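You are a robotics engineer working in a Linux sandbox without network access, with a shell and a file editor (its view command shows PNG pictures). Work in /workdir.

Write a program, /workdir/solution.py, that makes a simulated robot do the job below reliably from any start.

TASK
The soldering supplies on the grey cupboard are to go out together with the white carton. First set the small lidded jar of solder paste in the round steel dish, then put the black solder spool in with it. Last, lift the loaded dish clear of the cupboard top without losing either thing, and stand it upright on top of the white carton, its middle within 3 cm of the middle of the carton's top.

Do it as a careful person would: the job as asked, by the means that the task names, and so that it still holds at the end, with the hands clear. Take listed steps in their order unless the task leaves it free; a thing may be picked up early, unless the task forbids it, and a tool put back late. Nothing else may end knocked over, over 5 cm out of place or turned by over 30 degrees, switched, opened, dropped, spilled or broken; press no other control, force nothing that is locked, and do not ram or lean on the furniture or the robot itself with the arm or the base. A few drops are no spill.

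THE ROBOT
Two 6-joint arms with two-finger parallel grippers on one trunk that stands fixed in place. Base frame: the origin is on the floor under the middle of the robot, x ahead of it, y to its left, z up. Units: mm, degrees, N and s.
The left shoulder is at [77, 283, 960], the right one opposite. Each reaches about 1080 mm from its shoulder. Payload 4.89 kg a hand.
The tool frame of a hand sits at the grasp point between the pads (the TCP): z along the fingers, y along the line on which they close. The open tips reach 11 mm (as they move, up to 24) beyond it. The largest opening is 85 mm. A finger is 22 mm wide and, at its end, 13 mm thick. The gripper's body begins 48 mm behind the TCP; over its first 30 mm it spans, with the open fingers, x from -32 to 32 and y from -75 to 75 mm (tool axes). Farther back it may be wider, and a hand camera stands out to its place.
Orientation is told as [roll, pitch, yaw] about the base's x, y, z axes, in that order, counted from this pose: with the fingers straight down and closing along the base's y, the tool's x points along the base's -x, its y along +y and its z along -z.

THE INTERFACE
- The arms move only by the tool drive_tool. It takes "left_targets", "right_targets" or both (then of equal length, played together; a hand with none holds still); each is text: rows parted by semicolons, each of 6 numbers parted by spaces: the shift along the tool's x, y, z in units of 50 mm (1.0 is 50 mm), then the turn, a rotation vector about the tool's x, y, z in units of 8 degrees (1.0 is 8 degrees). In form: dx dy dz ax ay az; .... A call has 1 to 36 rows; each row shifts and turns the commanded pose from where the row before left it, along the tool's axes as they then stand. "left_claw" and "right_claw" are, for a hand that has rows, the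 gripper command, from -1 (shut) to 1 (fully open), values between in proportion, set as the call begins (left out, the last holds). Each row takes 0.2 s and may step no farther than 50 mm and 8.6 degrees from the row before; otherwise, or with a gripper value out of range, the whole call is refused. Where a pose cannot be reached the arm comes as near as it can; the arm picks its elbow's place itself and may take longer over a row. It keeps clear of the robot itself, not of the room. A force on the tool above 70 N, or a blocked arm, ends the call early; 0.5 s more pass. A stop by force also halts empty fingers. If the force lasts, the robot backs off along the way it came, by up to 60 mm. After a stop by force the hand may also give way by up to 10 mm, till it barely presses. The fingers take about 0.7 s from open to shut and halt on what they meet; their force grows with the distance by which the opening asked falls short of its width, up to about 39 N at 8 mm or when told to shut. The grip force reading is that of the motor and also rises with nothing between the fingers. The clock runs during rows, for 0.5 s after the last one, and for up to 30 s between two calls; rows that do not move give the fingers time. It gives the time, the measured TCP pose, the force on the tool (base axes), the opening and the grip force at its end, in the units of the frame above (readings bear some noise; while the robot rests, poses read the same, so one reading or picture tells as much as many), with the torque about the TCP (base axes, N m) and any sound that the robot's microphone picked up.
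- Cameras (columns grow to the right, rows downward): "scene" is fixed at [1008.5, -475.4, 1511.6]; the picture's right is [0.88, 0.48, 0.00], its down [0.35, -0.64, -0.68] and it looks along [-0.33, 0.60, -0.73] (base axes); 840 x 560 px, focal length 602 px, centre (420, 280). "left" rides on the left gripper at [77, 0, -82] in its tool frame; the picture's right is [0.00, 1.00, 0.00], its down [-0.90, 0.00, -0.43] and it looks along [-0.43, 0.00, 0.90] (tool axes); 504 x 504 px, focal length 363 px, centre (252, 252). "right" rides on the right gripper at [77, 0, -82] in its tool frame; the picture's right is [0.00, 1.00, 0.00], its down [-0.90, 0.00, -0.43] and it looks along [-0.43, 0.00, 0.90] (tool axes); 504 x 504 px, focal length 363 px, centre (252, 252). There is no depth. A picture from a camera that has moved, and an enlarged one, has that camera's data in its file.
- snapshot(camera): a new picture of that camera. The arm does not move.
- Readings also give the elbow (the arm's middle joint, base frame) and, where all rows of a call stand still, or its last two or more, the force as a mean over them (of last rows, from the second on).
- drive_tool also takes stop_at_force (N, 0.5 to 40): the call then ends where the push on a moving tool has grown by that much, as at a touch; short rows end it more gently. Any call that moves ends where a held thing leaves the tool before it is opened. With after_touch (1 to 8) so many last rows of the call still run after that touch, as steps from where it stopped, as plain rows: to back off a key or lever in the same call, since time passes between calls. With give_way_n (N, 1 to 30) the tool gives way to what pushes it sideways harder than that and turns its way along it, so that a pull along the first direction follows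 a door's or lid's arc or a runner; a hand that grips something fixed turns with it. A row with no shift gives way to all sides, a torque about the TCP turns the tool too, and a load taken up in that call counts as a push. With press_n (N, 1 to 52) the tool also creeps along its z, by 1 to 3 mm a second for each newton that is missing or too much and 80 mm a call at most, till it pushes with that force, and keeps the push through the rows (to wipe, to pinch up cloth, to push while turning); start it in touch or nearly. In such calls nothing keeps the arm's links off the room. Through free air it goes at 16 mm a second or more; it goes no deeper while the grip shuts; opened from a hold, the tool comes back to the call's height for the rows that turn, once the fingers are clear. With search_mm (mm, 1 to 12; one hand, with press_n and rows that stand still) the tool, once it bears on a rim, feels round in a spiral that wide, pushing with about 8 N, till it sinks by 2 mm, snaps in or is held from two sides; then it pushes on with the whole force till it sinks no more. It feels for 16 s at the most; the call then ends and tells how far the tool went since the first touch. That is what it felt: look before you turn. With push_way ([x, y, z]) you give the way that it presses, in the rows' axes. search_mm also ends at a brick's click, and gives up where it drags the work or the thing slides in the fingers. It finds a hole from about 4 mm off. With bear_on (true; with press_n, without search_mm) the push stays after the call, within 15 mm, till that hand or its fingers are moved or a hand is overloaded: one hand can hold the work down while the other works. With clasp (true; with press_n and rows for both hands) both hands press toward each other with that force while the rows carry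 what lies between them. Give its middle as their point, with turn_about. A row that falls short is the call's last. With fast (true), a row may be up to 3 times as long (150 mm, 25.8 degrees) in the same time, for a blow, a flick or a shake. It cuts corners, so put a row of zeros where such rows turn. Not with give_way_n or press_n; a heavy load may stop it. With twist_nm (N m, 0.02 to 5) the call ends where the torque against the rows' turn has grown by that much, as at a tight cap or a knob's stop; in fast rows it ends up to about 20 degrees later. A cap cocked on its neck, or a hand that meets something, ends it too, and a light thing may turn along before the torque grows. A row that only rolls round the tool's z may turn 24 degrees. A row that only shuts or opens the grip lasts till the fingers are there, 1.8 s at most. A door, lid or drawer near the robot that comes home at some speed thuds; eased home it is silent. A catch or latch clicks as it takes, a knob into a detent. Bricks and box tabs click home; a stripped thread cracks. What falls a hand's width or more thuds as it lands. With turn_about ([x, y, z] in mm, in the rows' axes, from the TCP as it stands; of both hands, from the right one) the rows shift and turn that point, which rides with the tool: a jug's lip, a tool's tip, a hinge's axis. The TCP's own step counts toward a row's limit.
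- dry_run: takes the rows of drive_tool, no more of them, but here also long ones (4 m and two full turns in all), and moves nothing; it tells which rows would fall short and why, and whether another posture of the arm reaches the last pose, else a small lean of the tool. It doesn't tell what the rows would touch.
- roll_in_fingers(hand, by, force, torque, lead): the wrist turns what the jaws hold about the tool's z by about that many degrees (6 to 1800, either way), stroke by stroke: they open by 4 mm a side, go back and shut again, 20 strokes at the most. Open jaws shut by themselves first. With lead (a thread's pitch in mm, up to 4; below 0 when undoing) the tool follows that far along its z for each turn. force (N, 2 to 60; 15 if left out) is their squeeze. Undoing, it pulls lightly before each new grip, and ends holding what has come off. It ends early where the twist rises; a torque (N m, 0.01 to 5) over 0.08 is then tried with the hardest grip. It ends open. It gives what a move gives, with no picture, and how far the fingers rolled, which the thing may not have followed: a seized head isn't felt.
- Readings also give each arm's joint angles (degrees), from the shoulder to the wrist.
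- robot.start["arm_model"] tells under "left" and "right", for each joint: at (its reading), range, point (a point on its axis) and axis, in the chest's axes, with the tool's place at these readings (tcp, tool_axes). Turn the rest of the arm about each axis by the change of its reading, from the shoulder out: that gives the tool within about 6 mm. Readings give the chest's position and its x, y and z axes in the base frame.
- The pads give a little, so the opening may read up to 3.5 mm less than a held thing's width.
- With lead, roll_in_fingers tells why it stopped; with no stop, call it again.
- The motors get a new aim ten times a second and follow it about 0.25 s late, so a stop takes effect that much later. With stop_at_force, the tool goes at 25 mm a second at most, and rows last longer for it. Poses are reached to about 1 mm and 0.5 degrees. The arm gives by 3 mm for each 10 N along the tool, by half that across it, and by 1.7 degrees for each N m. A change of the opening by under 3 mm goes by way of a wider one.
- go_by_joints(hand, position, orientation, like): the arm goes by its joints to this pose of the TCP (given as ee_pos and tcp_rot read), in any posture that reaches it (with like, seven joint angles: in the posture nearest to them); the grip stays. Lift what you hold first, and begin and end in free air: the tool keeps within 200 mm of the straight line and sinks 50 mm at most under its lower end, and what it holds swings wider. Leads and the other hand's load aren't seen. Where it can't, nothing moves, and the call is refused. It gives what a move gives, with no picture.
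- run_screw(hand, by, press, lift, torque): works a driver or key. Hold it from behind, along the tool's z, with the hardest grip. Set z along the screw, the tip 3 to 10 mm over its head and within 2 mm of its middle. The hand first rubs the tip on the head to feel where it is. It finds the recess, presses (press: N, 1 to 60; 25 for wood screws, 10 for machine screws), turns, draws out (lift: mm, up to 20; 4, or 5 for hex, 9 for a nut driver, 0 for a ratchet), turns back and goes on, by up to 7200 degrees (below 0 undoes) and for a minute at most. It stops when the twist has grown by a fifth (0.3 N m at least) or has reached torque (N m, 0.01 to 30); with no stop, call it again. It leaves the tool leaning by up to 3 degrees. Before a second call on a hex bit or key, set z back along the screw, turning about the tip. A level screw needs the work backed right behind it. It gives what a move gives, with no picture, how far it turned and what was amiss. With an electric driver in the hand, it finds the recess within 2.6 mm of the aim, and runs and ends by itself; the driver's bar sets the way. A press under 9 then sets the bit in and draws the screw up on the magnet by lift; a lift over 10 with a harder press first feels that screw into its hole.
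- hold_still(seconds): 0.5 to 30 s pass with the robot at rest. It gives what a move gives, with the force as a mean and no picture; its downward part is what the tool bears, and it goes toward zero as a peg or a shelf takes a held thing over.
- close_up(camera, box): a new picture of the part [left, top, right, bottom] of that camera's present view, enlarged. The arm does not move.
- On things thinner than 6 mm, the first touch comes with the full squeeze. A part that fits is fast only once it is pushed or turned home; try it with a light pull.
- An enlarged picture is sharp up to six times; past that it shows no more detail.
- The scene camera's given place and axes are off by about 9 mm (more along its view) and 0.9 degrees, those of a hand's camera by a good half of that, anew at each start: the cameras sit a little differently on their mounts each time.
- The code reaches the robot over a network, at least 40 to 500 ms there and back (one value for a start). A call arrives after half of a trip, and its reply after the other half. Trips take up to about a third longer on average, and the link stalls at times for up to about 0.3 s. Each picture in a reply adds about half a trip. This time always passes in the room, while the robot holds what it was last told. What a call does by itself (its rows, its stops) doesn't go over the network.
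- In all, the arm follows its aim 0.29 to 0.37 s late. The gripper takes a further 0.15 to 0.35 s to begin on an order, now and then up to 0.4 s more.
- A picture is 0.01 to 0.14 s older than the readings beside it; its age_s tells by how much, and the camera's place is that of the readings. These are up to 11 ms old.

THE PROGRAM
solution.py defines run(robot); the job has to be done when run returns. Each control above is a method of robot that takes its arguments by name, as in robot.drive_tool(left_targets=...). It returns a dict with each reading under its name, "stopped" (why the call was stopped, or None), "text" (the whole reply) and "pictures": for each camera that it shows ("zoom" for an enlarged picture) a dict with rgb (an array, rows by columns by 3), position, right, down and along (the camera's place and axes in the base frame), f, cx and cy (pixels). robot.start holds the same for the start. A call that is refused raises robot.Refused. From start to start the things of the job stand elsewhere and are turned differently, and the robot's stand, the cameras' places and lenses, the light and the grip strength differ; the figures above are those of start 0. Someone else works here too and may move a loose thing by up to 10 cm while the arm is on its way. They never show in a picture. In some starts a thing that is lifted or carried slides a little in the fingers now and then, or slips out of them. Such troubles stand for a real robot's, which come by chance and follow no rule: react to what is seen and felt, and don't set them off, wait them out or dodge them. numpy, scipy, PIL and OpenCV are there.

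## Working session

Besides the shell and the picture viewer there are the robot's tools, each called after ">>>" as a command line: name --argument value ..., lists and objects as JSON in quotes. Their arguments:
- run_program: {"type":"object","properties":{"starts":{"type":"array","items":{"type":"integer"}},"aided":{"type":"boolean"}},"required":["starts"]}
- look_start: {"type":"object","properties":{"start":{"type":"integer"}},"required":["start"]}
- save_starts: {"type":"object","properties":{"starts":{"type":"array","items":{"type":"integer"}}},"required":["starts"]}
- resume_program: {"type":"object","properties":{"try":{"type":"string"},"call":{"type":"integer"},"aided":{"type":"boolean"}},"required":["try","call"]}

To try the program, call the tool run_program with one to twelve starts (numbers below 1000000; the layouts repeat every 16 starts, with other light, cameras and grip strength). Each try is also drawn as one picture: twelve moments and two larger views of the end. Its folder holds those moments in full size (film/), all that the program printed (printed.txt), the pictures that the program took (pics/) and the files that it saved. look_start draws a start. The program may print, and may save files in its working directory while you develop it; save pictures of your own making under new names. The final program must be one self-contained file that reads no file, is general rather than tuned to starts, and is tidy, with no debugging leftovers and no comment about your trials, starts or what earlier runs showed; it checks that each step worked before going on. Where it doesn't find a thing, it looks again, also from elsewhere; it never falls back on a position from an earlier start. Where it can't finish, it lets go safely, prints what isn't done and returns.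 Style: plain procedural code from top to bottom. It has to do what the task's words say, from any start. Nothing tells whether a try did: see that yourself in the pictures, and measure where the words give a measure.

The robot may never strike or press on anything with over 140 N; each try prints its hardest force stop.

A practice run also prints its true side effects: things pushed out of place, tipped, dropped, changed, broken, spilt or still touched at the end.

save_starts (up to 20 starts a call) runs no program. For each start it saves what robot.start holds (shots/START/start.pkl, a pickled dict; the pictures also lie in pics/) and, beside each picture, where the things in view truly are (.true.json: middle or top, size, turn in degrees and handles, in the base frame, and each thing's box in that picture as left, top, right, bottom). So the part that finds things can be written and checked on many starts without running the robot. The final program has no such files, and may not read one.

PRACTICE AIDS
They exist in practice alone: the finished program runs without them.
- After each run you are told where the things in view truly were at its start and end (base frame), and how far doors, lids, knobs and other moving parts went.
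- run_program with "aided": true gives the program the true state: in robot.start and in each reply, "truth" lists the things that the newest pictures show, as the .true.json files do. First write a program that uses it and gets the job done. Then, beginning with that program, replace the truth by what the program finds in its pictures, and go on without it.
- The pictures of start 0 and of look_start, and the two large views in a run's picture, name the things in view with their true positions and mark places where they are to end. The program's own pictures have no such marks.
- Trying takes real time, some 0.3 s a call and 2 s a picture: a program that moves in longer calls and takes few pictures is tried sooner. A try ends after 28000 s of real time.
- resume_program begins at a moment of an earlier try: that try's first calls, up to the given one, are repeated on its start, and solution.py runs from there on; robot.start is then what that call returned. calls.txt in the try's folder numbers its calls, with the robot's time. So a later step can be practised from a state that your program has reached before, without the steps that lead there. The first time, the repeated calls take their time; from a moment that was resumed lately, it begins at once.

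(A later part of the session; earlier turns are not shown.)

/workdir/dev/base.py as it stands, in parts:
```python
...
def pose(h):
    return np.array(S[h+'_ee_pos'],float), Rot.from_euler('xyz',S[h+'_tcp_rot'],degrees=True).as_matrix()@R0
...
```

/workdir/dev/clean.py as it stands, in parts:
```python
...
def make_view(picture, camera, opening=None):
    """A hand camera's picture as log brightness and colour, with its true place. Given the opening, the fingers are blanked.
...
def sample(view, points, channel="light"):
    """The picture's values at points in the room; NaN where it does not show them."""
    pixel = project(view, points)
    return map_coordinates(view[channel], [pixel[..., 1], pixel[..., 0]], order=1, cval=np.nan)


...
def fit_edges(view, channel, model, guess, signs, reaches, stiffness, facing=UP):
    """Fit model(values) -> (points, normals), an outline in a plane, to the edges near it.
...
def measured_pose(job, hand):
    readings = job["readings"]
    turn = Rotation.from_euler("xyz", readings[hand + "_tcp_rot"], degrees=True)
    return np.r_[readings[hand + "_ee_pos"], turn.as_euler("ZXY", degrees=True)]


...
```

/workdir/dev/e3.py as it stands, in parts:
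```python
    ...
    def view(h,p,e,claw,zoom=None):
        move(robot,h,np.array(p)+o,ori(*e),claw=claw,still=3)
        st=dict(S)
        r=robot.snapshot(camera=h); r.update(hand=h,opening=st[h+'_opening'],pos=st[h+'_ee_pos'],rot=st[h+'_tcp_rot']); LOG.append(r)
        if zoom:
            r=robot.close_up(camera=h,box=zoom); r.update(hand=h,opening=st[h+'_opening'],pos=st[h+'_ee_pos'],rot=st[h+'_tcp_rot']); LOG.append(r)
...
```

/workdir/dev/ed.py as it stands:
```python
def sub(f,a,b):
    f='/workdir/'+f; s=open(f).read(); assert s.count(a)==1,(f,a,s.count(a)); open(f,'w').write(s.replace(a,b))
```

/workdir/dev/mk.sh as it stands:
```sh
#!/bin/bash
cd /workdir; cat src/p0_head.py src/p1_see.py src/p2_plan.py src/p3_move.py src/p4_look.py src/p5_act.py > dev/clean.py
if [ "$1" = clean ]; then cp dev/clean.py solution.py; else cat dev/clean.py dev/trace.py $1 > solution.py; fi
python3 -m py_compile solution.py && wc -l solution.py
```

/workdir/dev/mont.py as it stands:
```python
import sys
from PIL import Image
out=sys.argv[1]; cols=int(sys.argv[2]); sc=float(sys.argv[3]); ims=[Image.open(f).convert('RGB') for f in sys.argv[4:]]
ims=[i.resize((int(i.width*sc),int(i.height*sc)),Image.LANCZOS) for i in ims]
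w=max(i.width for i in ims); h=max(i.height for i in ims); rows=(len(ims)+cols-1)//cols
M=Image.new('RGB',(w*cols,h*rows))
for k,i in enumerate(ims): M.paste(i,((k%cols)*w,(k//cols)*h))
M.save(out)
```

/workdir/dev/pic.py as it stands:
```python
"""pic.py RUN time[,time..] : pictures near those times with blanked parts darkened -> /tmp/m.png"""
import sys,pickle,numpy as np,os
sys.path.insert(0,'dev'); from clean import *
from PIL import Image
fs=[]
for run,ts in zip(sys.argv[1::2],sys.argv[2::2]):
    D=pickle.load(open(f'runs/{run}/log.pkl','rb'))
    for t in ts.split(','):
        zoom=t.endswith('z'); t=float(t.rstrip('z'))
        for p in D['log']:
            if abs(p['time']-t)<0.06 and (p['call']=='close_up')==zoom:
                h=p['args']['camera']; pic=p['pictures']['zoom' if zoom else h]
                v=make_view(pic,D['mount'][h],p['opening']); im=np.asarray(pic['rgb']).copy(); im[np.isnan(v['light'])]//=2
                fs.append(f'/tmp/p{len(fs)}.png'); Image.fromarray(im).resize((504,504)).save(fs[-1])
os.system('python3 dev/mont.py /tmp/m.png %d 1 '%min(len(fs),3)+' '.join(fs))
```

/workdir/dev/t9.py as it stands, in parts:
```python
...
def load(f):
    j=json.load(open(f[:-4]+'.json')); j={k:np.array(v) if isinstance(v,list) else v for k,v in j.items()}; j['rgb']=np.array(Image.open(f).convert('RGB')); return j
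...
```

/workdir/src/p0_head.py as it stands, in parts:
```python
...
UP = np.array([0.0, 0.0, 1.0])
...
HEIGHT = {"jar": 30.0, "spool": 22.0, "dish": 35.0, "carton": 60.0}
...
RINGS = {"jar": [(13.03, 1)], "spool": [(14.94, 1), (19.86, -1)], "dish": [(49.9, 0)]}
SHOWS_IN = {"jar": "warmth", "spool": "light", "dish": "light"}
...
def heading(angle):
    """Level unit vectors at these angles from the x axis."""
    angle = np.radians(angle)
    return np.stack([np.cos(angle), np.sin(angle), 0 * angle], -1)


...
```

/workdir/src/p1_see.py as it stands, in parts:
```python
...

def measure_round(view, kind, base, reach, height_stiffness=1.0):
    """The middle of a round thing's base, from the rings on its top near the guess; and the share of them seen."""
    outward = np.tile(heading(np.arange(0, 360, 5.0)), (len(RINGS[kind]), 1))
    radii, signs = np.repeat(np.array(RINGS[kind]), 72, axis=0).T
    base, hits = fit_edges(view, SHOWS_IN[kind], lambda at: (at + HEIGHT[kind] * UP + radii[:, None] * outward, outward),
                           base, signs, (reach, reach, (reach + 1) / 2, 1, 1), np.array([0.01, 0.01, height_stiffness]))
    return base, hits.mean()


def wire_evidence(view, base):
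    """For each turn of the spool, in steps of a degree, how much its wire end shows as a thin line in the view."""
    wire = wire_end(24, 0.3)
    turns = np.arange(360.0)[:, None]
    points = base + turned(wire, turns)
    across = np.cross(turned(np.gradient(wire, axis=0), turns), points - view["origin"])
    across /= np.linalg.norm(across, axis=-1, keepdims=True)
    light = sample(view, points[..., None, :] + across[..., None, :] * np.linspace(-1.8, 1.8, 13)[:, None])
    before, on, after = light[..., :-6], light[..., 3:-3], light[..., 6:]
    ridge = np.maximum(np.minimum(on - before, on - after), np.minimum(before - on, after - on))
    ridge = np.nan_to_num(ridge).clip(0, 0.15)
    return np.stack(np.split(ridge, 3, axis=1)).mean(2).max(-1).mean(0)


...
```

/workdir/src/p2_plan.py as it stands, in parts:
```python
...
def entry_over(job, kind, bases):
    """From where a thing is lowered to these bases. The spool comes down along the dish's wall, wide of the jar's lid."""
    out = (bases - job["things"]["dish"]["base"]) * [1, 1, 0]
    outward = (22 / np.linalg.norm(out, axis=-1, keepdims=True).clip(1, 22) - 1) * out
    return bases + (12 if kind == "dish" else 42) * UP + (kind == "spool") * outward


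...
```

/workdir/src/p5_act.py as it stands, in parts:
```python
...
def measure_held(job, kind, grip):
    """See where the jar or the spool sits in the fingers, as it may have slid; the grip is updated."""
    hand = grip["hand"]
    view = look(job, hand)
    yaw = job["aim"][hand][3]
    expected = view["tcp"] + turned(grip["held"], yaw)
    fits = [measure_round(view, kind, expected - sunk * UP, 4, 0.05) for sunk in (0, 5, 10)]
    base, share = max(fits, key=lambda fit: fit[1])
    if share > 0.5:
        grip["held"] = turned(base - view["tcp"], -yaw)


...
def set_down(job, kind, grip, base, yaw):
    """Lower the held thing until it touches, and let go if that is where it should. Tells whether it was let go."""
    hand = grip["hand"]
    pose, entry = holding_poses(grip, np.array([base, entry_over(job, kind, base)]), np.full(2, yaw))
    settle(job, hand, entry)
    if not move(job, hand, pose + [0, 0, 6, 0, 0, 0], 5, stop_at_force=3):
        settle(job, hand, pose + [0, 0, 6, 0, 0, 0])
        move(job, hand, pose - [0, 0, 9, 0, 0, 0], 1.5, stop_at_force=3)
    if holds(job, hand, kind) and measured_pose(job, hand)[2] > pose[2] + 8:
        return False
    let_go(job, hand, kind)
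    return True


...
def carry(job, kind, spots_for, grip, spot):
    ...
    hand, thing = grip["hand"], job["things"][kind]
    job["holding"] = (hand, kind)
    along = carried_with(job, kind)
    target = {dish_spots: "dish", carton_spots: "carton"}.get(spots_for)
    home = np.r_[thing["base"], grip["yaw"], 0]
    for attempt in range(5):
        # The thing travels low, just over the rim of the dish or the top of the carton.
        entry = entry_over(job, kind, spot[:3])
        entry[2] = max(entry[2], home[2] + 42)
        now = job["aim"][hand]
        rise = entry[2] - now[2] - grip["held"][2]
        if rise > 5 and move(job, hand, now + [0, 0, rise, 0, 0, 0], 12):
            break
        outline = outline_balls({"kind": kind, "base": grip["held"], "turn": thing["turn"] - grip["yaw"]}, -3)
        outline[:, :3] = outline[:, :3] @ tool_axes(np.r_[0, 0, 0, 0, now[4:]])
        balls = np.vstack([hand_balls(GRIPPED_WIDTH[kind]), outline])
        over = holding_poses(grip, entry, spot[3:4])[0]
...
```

```bash
cd /workdir && python3 dev/sm.py $(cd runs; ls -d 028_*); grep -h -B3 "drag spool -> None" runs/028*/trace.txt | grep drive | cut -c1-100; awk '$1+0<75' runs/028_start173/trace.txt | grep -e TRUTH -e plan_ -e take_hold -e set_down -e drive -e route| cut -c1-200 | head -40
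```

```text
== 028_start163
[2v] jar+ down(l p-10 y0 z804) [2v] drag [1v] spool+ STOP@100.1: the held thing left the too PUTAWAY@105.5 [1v] spool+ down(l p-10 y40 z804) [1v] dish+ down(l p-10 y10 z860) [1v]
== 028_start171
[3v] jar+ down(l p-10 y0 z804) [3v] drag [2v] spool+ down(r p-20 y-20 z804) [1v] dish+ down(r p0 y-20 z860) [1v]
== 028_start173
[1v] jar+ DOWNFAIL@49.6(l p-20 y-10 z804) DOWNFAIL@57.7(l p-20 y-10 z800) DOWNFAIL@65.7(l p-20 y-10 z800) DOWNFAIL@73.0(l p-20 y-10 z800) DOWNFAIL@79.0(l p-20 y-10 z800) PUTAWAY@83.7 [1v] drag [1v] spool+ down(r p-30 y20 z804) [1v] dish+ down(r p-30 y20 z860) [1v]
== 028_start179
[2v] jar+ down(l p-10 y0 z805) [2v] drag [1v] spool+ down(l p-10 y60 z804) [1v] dish+ down(l p-10 y10 z860) [1v]
== 028_start187
[5v] jar+ down(l p-10 y10 z804) [2v] drag [1v] spool+ down(l p-10 y-20 z804) [1v] dish+ down(l p0 y-30 z860) [1v]
== 028_start189
[1v] jar+ down(l p-20 y-10 z805) [1v] drag [1v] spool+ down(l p-20 y-50 z800) [1v] spool-FAIL@159.4 [1v] spool+ down(l p-20 y-40 z805) [1v] dish+ down(l p-30 y-20 z860) [1v]
== 028_start195
[3v] jar+ down(l p-10 y0 z805) [3v] drag [1v] spool+ down(l p-10 y30 z800) [1v] spool+ down(l p0 y30 z804) [1v] dish+ down(l p-10 y10 z860) [1v]
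== 028_start203
[3v] jar+ down(l p-10 y-10 z804) [2v] drag [1v] spool+ down(l p-10 y-20 z804) [1v] dish+ down(l p0 y-30 z860) [1v]
== 028_start205
[1v] jar+ down(l p-20 y-10 z804) [1v] drag [1v] spool+ down(l p-20 y-40 z800) [1v] spool+ down(l p-20 y-30 z804) [1v] dish+ down(l p-30 y-10 z860) [1v]
 74.2    drive left [952.0, 217.9, 847.7] [-0.2, -40.2, 15.3] F [0.8, -0.3, 1.3] open 11.2 stopped i
 76.6    drive left [912.8, 196.1, 847.4] [-0.3, -40.4, 15.3] F [0.7, 0.5, 3.5] open 11.2 
 96.5    drive left [667.5, 204.2, 847.4] [-0.3, -40.5, 0.2] F [0.1, -0.5, 0.8] open 11.2 stopped in
 99.3    drive left [623.3, 212.5, 847.3] [-0.3, -40.7, 0.1] F [0.5, -0.8, 4.4] open 11.2 
102.0    drive left [987.6, 32.6, 847.6] [0.1, -39.9, -29.8] F [0.4, 0.1, -0.1] open 10.8 stopped in
104.8    drive left [958.7, -2.5, 847.4] [0.2, -40.2, -29.9] F [0.3, 0.7, 3.8] open 10.6 
 91.5    drive left [663.3, 203.0, 845.9] [0.4, -50.1, -0.4] F [-0.2, 0.1, 1.6] open 10.4 stopped in
 94.0    drive left [619.5, 195.2, 845.7] [0.3, -50.4, -0.3] F [0.7, -0.3, 5.0] open 10.4 
 83.0    drive left [988.1, 30.0, 847.7] [0.2, -40.2, -15.2] F [0.5, 0.8, 1.3] open 11.5 stopped in 
 86.1    drive left [953.5, 59.8, 847.6] [0.1, -40.4, -15.2] F [0.6, -1.3, 3.3] open 11.5 
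 80.2    drive left [950.4, 218.3, 847.6] [0.0, -40.1, 14.9] F [0.1, -0.6, 0.6] open 10.6 stopped in
 82.8    drive left [911.6, 196.4, 847.5] [-0.1, -40.3, 15.0] F [1.0, 0.5, 3.9] open 10.6 
 98.7    drive left [667.7, 204.6, 847.7] [0.2, -39.9, -0.2] F [-1.7, -0.3, -0.6] open 10.7 stopped 
101.4    drive left [623.5, 196.2, 847.4] [0.2, -40.0, -0.2] F [0.5, -0.1, 2.3] open 10.7 
  0.0    drive left [524.9, 197.2, 1105.2] [0.0, 0.0, 0.0] F [-0.3, 0.1, -0.2] open 44.3 
  2.1    TRUTH ('jar', [970.0, 100.0, 814.0], -90.0, 0) ('dish', [899.0, -25.0, 818.0], -91.0, 0) ('spool', [1004.0, 27.0, 815.0], 140.0, 0) ('screens', [857.0, -202.0, 830.0], 100.0, 0)
  2.1    drive left [524.9, 197.2, 1105.2] [0.0, 0.0, 0.0] F [-0.5, 0.5, -0.4] open 64.3 
  4.5    TRUTH ('jar', [970.0, 100.0, 814.0], -90.0, 0) ('dish', [899.0, -25.0, 818.0], -91.0, 0) ('spool', [1004.0, 27.0, 815.0], 140.0, 0) ('screens', [857.0, -202.0, 830.0], 100.0, 0)
  4.5    drive right [559.1, -225.5, 1067.3] [0.0, 0.0, 0.0] F [0.6, 0.2, -0.1] open 44.1 
  7.6    TRUTH ('jar', [970.0, 100.0, 814.0], -90.0, 0) ('dish', [899.0, -25.0, 818.0], -91.0, 0) ('spool', [1004.0, 27.0, 815.0], 140.0, 0) ('screens', [857.0, -202.0, 830.0], 100.0, 0)
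  7.6    drive right [559.1, -225.5, 1067.3] [0.0, 0.0, 0.0] F [0.8, -0.8, -0.4] open 63.6 
  9.9    TRUTH ('jar', [970.0, 100.0, 814.0], -90.0, 0) ('dish', [899.0, -25.0, 818.0], -91.0, 0) ('spool', [1004.0, 27.0, 815.0], 140.0, 0) ('screens', [857.0, -202.0, 830.0], 100.0, 0)
 18.1    drive left [815.0, 21.4, 1037.9] [-0.1, -10.1, 0.2] F [-0.3, -0.8, -0.6] open 85.1 
 20.6    TRUTH ('jar', [970.0, 100.0, 814.0], -90.0, 0) ('dish', [899.0, -25.0, 818.0], -91.0, 0) ('spool', [1004.0, 27.0, 815.0], 140.0, 0) ('screens', [857.0, -202.0, 830.0], 100.0, 0)
 20.6 plan_move jar dish_spots -> (3.88 {left 0 -20 [-2.5 0.0 -35.2] 48.00 0.73 -10.00} [875.0 -20.1 803.8 -10.0 0.0]) 
 20.6    drive left [815.0, 21.4, 1037.9] [-0.1, -10.1, 0.2] F [0.4, 0.7, -0.1] open 48.2 
 28.8    TRUTH ('jar', [970.0, 100.0, 814.0], -90.0, 0) ('dish', [899.0, -25.0, 818.0], -91.0, 0) ('spool', [1004.0, 27.0, 815.0], 140.0, 0) ('screens', [857.0, -202.0, 830.0], 100.0, 0)
 32.6    drive left [973.6, 100.0, 835.8] [0.1, -20.0, -10.1] F [-0.1, 0.1, -1.0] open 48.2 
 38.3    drive left [972.8, 100.8, 834.9] [0.1, -20.0, -10.1] F [0.9, 0.2, -0.2] open 34.6 
 40.4 take_hold jar -> True 
 45.0    TRUTH ('jar', [874.0, -19.0, 850.0], -89.0, 4) ('dish', [899.0, -26.0, 818.0], -91.0, 0) ('spool', [1004.0, 27.0, 815.0], 140.0, 0) ('screens', [857.0, -202.0, 830.0], 100.0, 0)
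 45.0    TRUTH ('jar', [874.0, -19.0, 850.0], -89.0, 4) ('dish', [899.0, -26.0, 818.0], -91.0, 0) ('spool', [1004.0, 27.0, 815.0], 140.0, 0) ('screens', [857.0, -202.0, 830.0], 100.0, 0)
 47.0    drive left [877.1, -21.9, 848.4] [0.1, -20.0, -10.1] F [-0.3, -0.1, 0.6] open 34.6 stopped in row 8 (left hand): the force on the tool changed by as much as was asked; the c
 49.6 set_down {left 0 -20 [-2.5 0.0 -35.2] 48.00 0.73 -10.00} [875.2 -21.2 803.7] -> False 
 54.0    TRUTH ('jar', [970.0, 99.0, 847.0], -89.0, 4) ('dish', [951.0, 77.0, 818.0], -122.0, 0) ('spool', [1004.0, 27.0, 815.0], 139.0, 0) ('screens', [857.0, -202.0, 830.0], 100.0, 0)
 55.7    drive left [974.3, 100.7, 860.1] [0.2, -20.0, -10.1] F [-0.3, 0.7, 1.3] open 34.6 stopped in row 6 (left hand): the force on the tool changed by as much as was asked; the c
 57.7 set_down {left 0 -20 [-2.5 0.0 -35.2] 48.00 0.73 -10.00} [970.5 100.4 799.6] -> False 
 60.0    TRUTH ('jar', [971.0, 101.0, 848.0], -89.0, 4) ('dish', [955.0, 81.0, 818.0], -122.0, 0) ('spool', [1004.0, 27.0, 815.0], 139.0, 0) ('screens', [857.0, -202.0, 830.0], 100.0, 0)
 63.9    drive left [972.3, 99.9, 860.5] [-0.3, -20.1, -9.9] F [-0.7, -0.3, 1.0] open 34.6 stopped in row 6 (left hand): the force on the tool changed by as much as was asked; the c
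 65.7 set_down {left 0 -20 [-2.5 0.0 -35.2] 48.00 0.73 -10.00} [970.5 100.4 799.6] -> False 
 68.0    TRUTH ('jar', [971.0, 102.0, 848.0], -89.0, 4) ('dish', [955.0, 81.0, 818.0], -122.0, 0) ('spool', [1004.0, 27.0, 815.0], 139.0, 0) ('screens', [857.0, -202.0, 830.0], 100.0, 0)
 71.0    drive left [972.8, 100.1, 860.5] [-0.3, -20.1, -9.9] F [0.2, 0.4, 1.6] open 34.6 stopped in row 7 (left hand): the force on the tool changed by as much as was asked; the c
 73.0 set_down {left 0 -20 [-2.5 0.0 -35.2] 48.00 0.73 -10.00} [970.5 100.4 799.6] -> False 
```

```bash
cd /workdir && awk '$1+0>=44 && $1+0<56' runs/028_start173/trace.txt | cut -c1-200; python3 dev/pic.py 028_start173 45.0,54.0 028_start189 $(grep -m1 -A3 "take_hold jar" runs/028_start189/trace.txt | grep -m1 TRUTH | awk '{print $1}'); cat > dev/slid.py <<'EOF'
"""how held things sit: truth against the grip's nominal, at each measure_held"""
import sys,glob,re
for f in sorted(glob.glob('runs/01[5-9]*/trace.txt')+glob.glob('runs/02[4-9]*/trace.txt')+glob.glob('runs/03*/trace.txt')):
    L=open(f).read().split('\n'); kind=None
    for i,l in enumerate(L):
        m=re.search(r'take_hold (\w+) -> True',l)
        if m: kind=m.group(1)
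        if 'set_down' in l or 'put_away' in l: kind=None
        if kind and 'TRUTH' in l:
            m=re.search(r"\('%s', \[([^\]]*)\], (\S+), (\d+)\)"%kind,l)
            if m:
                z=float(m.group(1).split(',')[2]); tilt=int(m.group(3))
                sh=[re.search(r' ([\d.]+)\) *$',x).group(1) for x in L[i+1:i+4] if 'measure_round '+kind in x]
                if tilt>2 or (kind=='jar' and z<857) or (kind=='spool' and z<853) or (sh and max(map(float,sh))<0.6): print(f.split('/')[1],l[:5],kind,z,tilt,sh)
            kind=None
EOF
python3 dev/slid.py
```

```text
 45.0    TRUTH ('jar', [874.0, -19.0, 850.0], -89.0, 4) ('dish', [899.0, -26.0, 818.0], -91.0, 0) ('spool', [1004.0, 27.0, 815.0], 140.0, 0) ('screens', [857.0, -202.0, 830.0], 100.0, 0)
 45.0 measure_round jar [874.1 -19.0 843.8] -> ([869.5 -20.0 845.8] 0.22) 
 45.0 measure_round jar [874.1 -19.0 838.8] -> ([856.0 -12.1 850.2] 0.17) 
 45.0 measure_round jar [874.1 -19.0 833.8] -> ([867.8 -17.9 838.8] 0.29) 
 45.0    TRUTH ('jar', [874.0, -19.0, 850.0], -89.0, 4) ('dish', [899.0, -26.0, 818.0], -91.0, 0) ('spool', [1004.0, 27.0, 815.0], 140.0, 0) ('screens', [857.0, -202.0, 830.0], 100.0, 0)
 45.0 measure_round dish [899.1 -24.4 799.8] -> ([899.3 -25.4 799.7] 0.53) 
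 45.0 still_there dish -> [0.2 -1.1 -0.1] 
 45.0 target_moved dish -> False 
 47.0 settle  -> None 
 47.0    drive left [877.1, -21.9, 848.4] [0.1, -20.0, -10.1] F [-0.3, -0.1, 0.6] open 34.6 stopped in row 8 (left hand): the force on the tool changed by as much as was asked; the c
 49.6 set_down {left 0 -20 [-2.5 0.0 -35.2] 48.00 0.73 -10.00} [875.2 -21.2 803.7] -> False 
 54.0    TRUTH ('jar', [970.0, 99.0, 847.0], -89.0, 4) ('dish', [951.0, 77.0, 818.0], -122.0, 0) ('spool', [1004.0, 27.0, 815.0], 139.0, 0) ('screens', [857.0, -202.0, 830.0], 100.0, 0)
 54.0 measure_round jar [969.8 99.6 840.1] -> ([966.7 102.8 843.3] 0.31) 
 54.0 measure_round jar [969.8 99.6 835.1] -> ([955.2 104.3 845.0] 0.24) 
 54.0 measure_round jar [969.8 99.6 830.1] -> ([964.0 100.7 834.8] 0.36) 
 55.7 settle  -> None 
 55.7    drive left [974.3, 100.7, 860.1] [0.2, -20.0, -10.1] F [-0.3, 0.7, 1.3] open 34.6 stopped in row 6 (left hand): the force on the tool changed by as much as was asked; the c
015_start56 101.1 spool 858.0 0 ['0.45', '0.22', '0.35']
015_start57 138.2 spool 854.0 3 ['0.83', '0.83', '0.83']
015_start65 174.8 dish 887.0 3 []
016_start71 114.8 spool 858.0 2 ['0.40', '0.41', '0.25']
016_start78  89.5 spool 860.0 1 ['0.37', '0.28', '0.31']
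018_start86 124.0 dish 887.0 3 []
018_start90 101.4 spool 858.0 0 ['0.57', '0.24', '0.28']
019_start105 269.7 spool 861.0 0 ['0.56', '0.33', '0.28']
019_start109 138.7 spool 854.0 3 ['0.18', '0.32', '0.25']
019_start109 190.1 spool 859.0 1 ['0.51', '0.23', '0.29']
019_start110  94.8 spool 855.0 0 ['0.48', '0.21', '0.31']
019_start92  93.6 spool 862.0 2 ['0.47', '0.19', '0.33']
019_start93 150.8 spool 853.0 6 ['0.19', '0.22', '0.28']
019_start93 213.1 spool 862.0 0 ['0.56', '0.25', '0.26']
019_start94  98.5 spool 858.0 0 ['0.56', '0.20', '0.33']
024_start119 125.8 dish 886.0 5 []
024_start129  41.8 jar 856.0 1 ['0.28', '0.74', '0.40']
024_start129  90.0 spool 855.0 3 ['0.31', '0.43', '0.44']
024_start137 106.0 spool 855.0 0 ['0.37', '0.27', '0.29']
024_start141 115.7 spool 855.0 1 ['0.56', '0.26', '0.28']
024_start141 201.7 spool 858.0 5 ['0.31', '0.30', '0.22']
024_start141 268.7 dish 889.0 4 []
024_start142  46.2 jar 856.0 1 ['0.81', '0.81', '0.22']
024_start142  89.4 spool 857.0 0 ['0.53', '0.33', '0.31']
024_start142 153.4 spool 852.0 0 ['0.28', '0.81', '0.81']
025_start146 193.4 spool 891.0 5 ['0.43', '0.43', '0.31']
025_start146 233.4 dish 889.0 3 []
028_start171 147.1 spool 860.0 0 ['0.54', '0.27', '0.30']
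028_start173  45.0 jar 850.0 4 ['0.22', '0.17', '0.29']
028_start173 143.5 spool 859.0 0 ['0.40', '0.22', '0.30']
028_start187 124.9 spool 855.0 4 ['0.27', '0.33', '0.39']
028_start205 120.4 spool 851.0 5 ['0.29', '0.28', '0.28']
```

View /tmp/m.png

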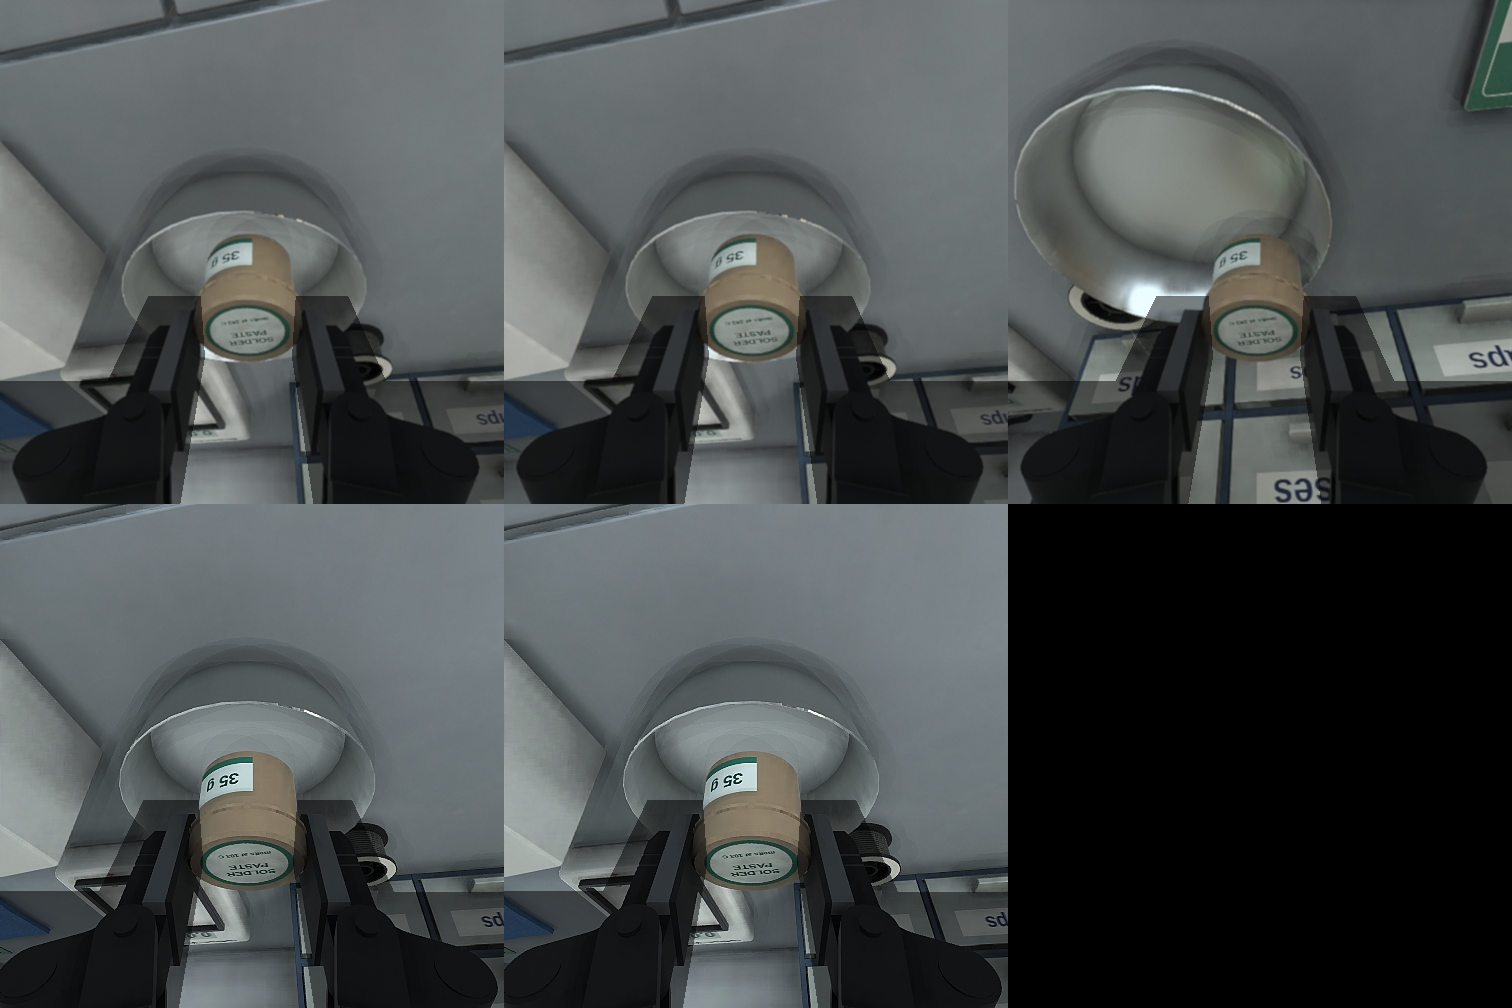

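```bash
cd /workdir && cat > dev/held_set.py <<'EOF'
import sys,glob,re,pickle,numpy as np
sys.path.insert(0,'dev')
out=[]
for f in sorted(glob.glob('runs/01[5-9]*/trace.txt')+glob.glob('runs/02[4-9]*/trace.txt')+glob.glob('runs/03*/trace.txt')):
    L=open(f).read().split('\n'); D=None
    for i,l in enumerate(L):
        if 'TRUTH' in l and i+3<len(L):
            ms=[re.search(r'measure_round (jar|spool) \[([^\]]*)\]',x) for x in L[i+1:i+4]]
            if all(ms) and len({m.group(1) for m in ms})==1:
                g=[np.array(m.group(2).split(),float) for m in ms]
                if abs(g[0][2]-g[1][2]-5)>0.2: continue
                D=D or pickle.load(open(f.replace('trace.txt','log.pkl'),'rb'))
                p=[p for p in D['log'] if abs(p['time']-float(l[:5]))<0.06 and p['call']=='snapshot'][0]
                h=p['args']['camera']; kind=ms[0].group(1)
                T={t['name'].split()[-1]:t for t in p['truth']}
                if kind not in T: continue
                out.append(dict(run=f.split('/')[1],t=p['time'],kind=kind,pic=p['pictures'][h],cam=D['mount'][h],opening=p['opening'],expected=g[0],truth=T[kind],pose=p['pose']))
pickle.dump(out,open('dev/held.pkl','wb')); print(len(out))
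EOF
python3 dev/held_set.py
cat > dev/t21.py <<'EOF'
import sys,pickle,numpy as np,time
sys.path.insert(0,'dev'); from clean import *
from multiprocessing import Pool
def mr(view,kind,base,tilt,hinge):
    outward = np.tile(heading(np.arange(0, 360, 5.0)), (len(RINGS[kind]), 1))
    radii, signs = np.repeat(np.array(RINGS[kind]), 72, axis=0).T
    def rings(v):
        t=Rotation.from_rotvec(v[3]*hinge,degrees=True)
        return v[:3]+t.apply(HEIGHT[kind]*UP+radii[:,None]*outward), t.apply(outward)
    v,hits=fit_edges(view,SHOWS_IN[kind],rings,np.r_[base,tilt],signs,(4,4,2.5,1,1),np.array([.01,.01,.05,.05]))
    vis=np.isfinite(sample(view,rings(v)[0]))
    return v,hits.mean(),vis.mean()
def one(e):
    v=make_view(e['pic'],e['cam'],e['opening']); k=e['kind']; t=time.process_time()
    fits=[mr(v,k,e['expected']-s*UP,tl,v['tool'][:,1]) for s in (0,5,10) for tl in (-4,4)]
    b=max(fits,key=lambda f:f[1])
    tz=e['truth']['centre'][2]-{'jar':14,'spool':15}[k]
    return e['run'],e['t'],k,round(e['pose'][5]),round(tz-e['expected'][2],1),e['truth']['tilt'],(b[0]-np.r_[e['expected'],0]).round(1),round(b[0][2]-tz,1),round(b[1],2),round(b[2],2),[round(f[1],2) for f in fits],time.process_time()-t
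E=pickle.load(open('dev/held.pkl','rb'))
R=Pool().map(one,E)
for r in R:
    if abs(r[7])>2.5 or r[8]<0.55 or r[5]>2: print(*r[:-1])
for k in ('jar','spool'):
    A=np.array([(r[7],r[8],r[-1]) for r in R if r[2]==k]); print(k,len(A),np.percentile(A,[0,5,50,95,100],axis=0).T.round(2))
EOF
python3 dev/t21.py | sed 's/np.float64//g'
```

```text
161
015_start56 101.1 spool -20 -0.8 0 [-9.1 -4.1 -4.3 -2.7] -3.5 0.39 0.9 [(0.38), (0.39), (0.17), (0.17), (0.22), (0.38)]
015_start57 138.2 spool 40 -3.1 3 [ 0.3 -1.1 -3.   1.4] 0.1 0.82 0.85 [(0.82), (0.82), (0.82), (0.82), (0.82), (0.82)]
016_start78 89.5 spool -30 0.6 1 [ 0.6 -0.5  0.4  0.3] -0.2 0.38 0.83 [(0.32), (0.38), (0.19), (0.31), (0.29), (0.31)]
019_start109 138.7 spool -20 -3.9 3 [-0.2  0.2 -4.2 -2.7] -0.3 0.59 0.85 [(0.43), (0.15), (0.59), (0.59), (0.14), (0.25)]
019_start109 190.1 spool -20 -1.3 1 [-0.1 -0.  -0.8 -0.8] 0.5 0.53 0.82 [(0.53), (0.53), (0.2), (0.14), (0.26), (0.32)]
019_start110 94.8 spool -30 -1.1 0 [ 0.  -0.1 -0.5 -0.2] 0.6 0.5 0.82 [(0.5), (0.49), (0.19), (0.27), (0.3), (0.18)]
019_start93 150.8 spool -20 -4.2 6 [ 0.   1.2 -3.8 -6.4] 0.4 0.7 0.85 [(0.2), (0.21), (0.69), (0.7), (0.19), (0.26)]
019_start94 98.5 spool -30 -1.4 0 [-0.2  0.  -0.4  0.1] 1.0 0.53 0.83 [(0.53), (0.24), (0.17), (0.19), (0.22), (0.31)]
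024_start129 90.0 spool -10 -5.8 3 [ 2.4 -0.  -6.2 -2.8] -0.4 0.71 0.88 [(0.69), (0.35), (0.71), (0.71), (0.16), (0.71)]
024_start137 106.0 spool -40 -1.2 0 [-0.  -0.3 -0.  -0. ] 1.2 0.35 0.84 [(0.35), (0.35), (0.28), (0.31), (0.2), (0.17)]
024_start141 201.7 spool -20 -2.8 5 [ 0.3 -0.3 -1.5 -4.2] 1.3 0.71 0.84 [(0.71), (0.26), (0.31), (0.17), (0.18), (0.19)]
025_start146 193.4 spool 0 -2.1 5 [ 2.2  0.4 -1.8 -4.7] 0.3 0.74 0.84 [(0.74), (0.74), (0.74), (0.74), (0.31), (0.27)]
028_start173 45.0 jar -20 -7.8 4 [ 2.8 -0.5 -9.3 -4.4] -1.5 0.83 1.0 [(0.42), (0.38), (0.82), (0.25), (0.83), (0.83)]
028_start173 54.0 jar -20 -7.1 4 [ 2.7 -0.4 -9.3 -4.2] -2.2 0.83 1.0 [(0.33), (0.22), (0.83), (0.29), (0.83), (0.83)]
028_start173 60.0 jar -20 -7.8 4 [ 2.7 -0.5 -9.3 -4.3] -1.5 0.82 1.0 [(0.26), (0.32), (0.82), (0.24), (0.82), (0.82)]
028_start173 68.0 jar -20 -7.5 4 [ 2.3 -0.6 -9.1 -4.1] -1.6 0.82 1.0 [(0.21), (0.31), (0.82), (0.24), (0.82), (0.82)]
028_start173 75.5 jar -20 -7.2 4 [ 2.7 -0.5 -9.3 -4.2] -2.1 0.82 1.0 [(0.33), (0.24), (0.82), (0.29), (0.82), (0.82)]
028_start173 143.5 spool -30 -0.4 0 [-0.1 -0.  -0.1  0.1] 0.3 0.44 0.79 [(0.44), (0.43), (0.19), (0.3), (0.34), (0.39)]
028_start187 124.9 spool -10 -6.8 4 [ 2.8 -1.8 -7.8 -3.1] -1.0 0.47 0.88 [(0.44), (0.27), (0.47), (0.44), (0.35), (0.47)]
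028_start205 120.4 spool -20 -6.1 5 [-0.1 -0.1 -5.7 -5.1] 0.4 0.76 0.83 [(0.29), (0.31), (0.76), (0.31), (0.76), (0.75)]
jar 79 [[-2.4  -2.1  -1.3  -0.5  -0.1 ]
 [ 0.69  0.69  0.74  0.82  0.83]
 [ 0.42  0.44  0.57  0.79  0.8 ]]
spool 82 [[-3.5  -0.3   0.5   1.4   1.7 ]
 [ 0.35  0.47  0.76  0.81  0.83]
 [ 0.35  0.46  0.63  0.94  1.08]]
```

```bash
cd /workdir && python3 - <<'EOF'
import sys,re; sys.path.insert(0,'dev')
from ed import sub
s=open('src/p1_see.py').read()
a=s.index('def measure_round'); b=s.index('def wire_evidence')
s=s[:a]+'''def measure_round(view, kind, base, reach, tilt=None):
    """The middle of a round thing's base, from the rings on its top near the guess; and the share of them seen.

    Given a guess of its tilt, the thing is in the fingers, where it may sink and tilt about the line between them.
    """
    outward = np.tile(heading(np.arange(0, 360, 5.0)), (len(RINGS[kind]), 1))
    radii, signs = np.repeat(np.array(RINGS[kind]), 72, axis=0).T
    hinge, stiffness = (np.zeros(3), 1.0) if tilt is None else (view["tool"][:, 1], 0.05)

    def rings(values):
        turn = Rotation.from_rotvec(values[3] * hinge, degrees=True)
        return values[:3] + turn.apply(HEIGHT[kind] * UP + radii[:, None] * outward), turn.apply(outward)

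    values, hits = fit_edges(view, SHOWS_IN[kind], rings, np.r_[base, tilt or 0], signs,
                             (reach, reach, (reach + 1) / 2, 1, 1), np.array([0.01, 0.01, stiffness, stiffness]))
    return values[:3], hits.mean()


'''+s[b:]
open('src/p1_see.py','w').write(s)
sub('src/p5_act.py', '''    fits = [measure_round(view, kind, expected - sunk * UP, 4, 0.05) for sunk in (0, 5, 10)]
    base, share = max(fits, key=lambda fit: fit[1])
    if share > 0.5:
''', '''    fits = [measure_round(view, kind, expected - sunk * UP, 4, tilt) for tilt in (-4, 4) for sunk in (0, 5, 10)]
    base, share = max(fits, key=lambda fit: fit[1])
    if share > 0.45:
''')
sub('src/p5_act.py', 'measured_pose(job, hand)[2] > pose[2] + 8:', 'measured_pose(job, hand)[2] > pose[2] + 15:')
sub('src/p5_act.py', 'home[2] + 42)', 'home[2] + 50)')
sub('src/p2_plan.py', '(12 if kind == "dish" else 42)', '(16 if kind == "dish" else 46)')
EOF
dev/mk.sh; timeout 550 python3 dev/t6.py | cut -c1-7,60-330
```

```text
1170 solution.py
0 True ol>dish l p0 y-20>10 o13 r18 c5.0 2s R1/1 0s | dish>cart l p-10 y10>10 o13 l-8 c3.3 1s R1/1 0s
1 True ol>dish l p-10 y60>0 o13 r16 c5.6 3s R1/1 0s | dish>cart l p-20 y0>0 o13 l-8 c3.0 1s R1/1 0s
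2 True ol>dish l p-10 y-120>-40 o13 r18 c7.3 3s R1/1 0s | dish>cart l p-10 y-30>0 o13 l-8 c2.9 1s R1/1 0s
3 True g l [ 15.   0. -40.] [-28.9 -34.5] cinf/inf/2.0 R1 3s | spool>dish l p-20 y50>-10 o13 r17 c7.9 2s R1/1 0s | dish>cart l p-10 y0>0 o13 l-8 c1.8 1s R1/1 0s
4 True ol>dish l p-10 y-120>-30 o13 r16 c7.5 4s R1/1 0s | dish>cart l p0 y-20>30 o13 l-8 c3.5 1s R1/1 0s
5 True ol>dish l p0 y140>-10 o13 r17 c7.2 3s R1/1 0s | dish>cart l p-10 y0>0 o13 l-8 c1.8 1s R1/1 0s
6 True pool>dish l p-20 y0>0 o13 r18 c5.3 3s R1/1 0s | dish>cart l p-20 y0>0 o13 l-8 c2.9 1s R1/1 0s
7 True ol>dish l p-10 y0>0 o13 r18 c5.0 2s R1/1 0s | dish>cart l p-20 y0>0 o13 l-8 c2.9 1s R1/1 0s
8 True ol>tabl l p-20 y-10>-60 o13 r115 cinf/9.2/2.2 4s R1/1 0s | spool>dish l p0 y50>10 o13 r18 c5.2 1s R1/1 0s | dish>cart l p-10 y10>10 o13 l-8 c3.3 1s R1/1 0s
9 True ol>tabl l p40 y-90>-70 o13 r153 cinf/8.4/11.6 4s R1/1 0s | spool>dish l p-10 y-10>-30 o13 r16 c5.6 3s R1/1 0s | dish>cart l p-10 y-20>0 o13 l-8 c3.3 1s R1/1 0s
10 Trueool>tabl l p-20 y30>80 o13 r156 cinf/6.3/1.1 4s R1/1 0s | spool>dish l p-10 y-10>-30 o13 r16 c5.9 2s R1/1 0s | dish>cart l p-10 y-30>0 o7 l-8 c3.9 1s R1/1 0s
11 Trueag l [  0.   0. -40.] [-42.3 -15.4] cinf/inf/3.1 R2 2s | spool>dish l p-10 y-20>-30 o13 r18 c6.5 3s R1/1 0s | dish>cart l p0 y-30>-30 o7 l-8 c4.0 1s R1/1 0s
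12 Trueool>dish r p-20 y50>0 o13 r18 c7.2 2s R1/1 0s | dish>cart r p-10 y0>0 o13 l-8 c2.3 1s R1/1 0s
13 Truedrag l [-15.   0. -40.] [-39.   22.5] cinf/inf/2.2 R1 1s | spool>tabl l p-20 y-60>70 o13 r155 cinf/9.4/1.2 4s R1/1 0s | spool>dish l p-20 y-20>-30 o13 r18 c6.9 2s R1/1 0s | dish>cart l p-30 y-30>-20 o7 l-8 c5.6 1s R1/1 0s
14 Trueool>tabl l p-30 y30>0 o13 r115 cinf/7.6/12.2 3s R1/1 0s | spool>dish l p-10 y-30>10 o13 r18 c5.1 2s R1/1 0s | dish>cart l p-10 y10>10 o13 l-8 c3.5 1s R1/1 0s
15 Trueool>dish l p0 y-70>10 o13 r18 c5.5 2s R1/1 0s | dish>cart l p-10 y10>10 o13 l-8 c3.3 1s R1/1 0s
```

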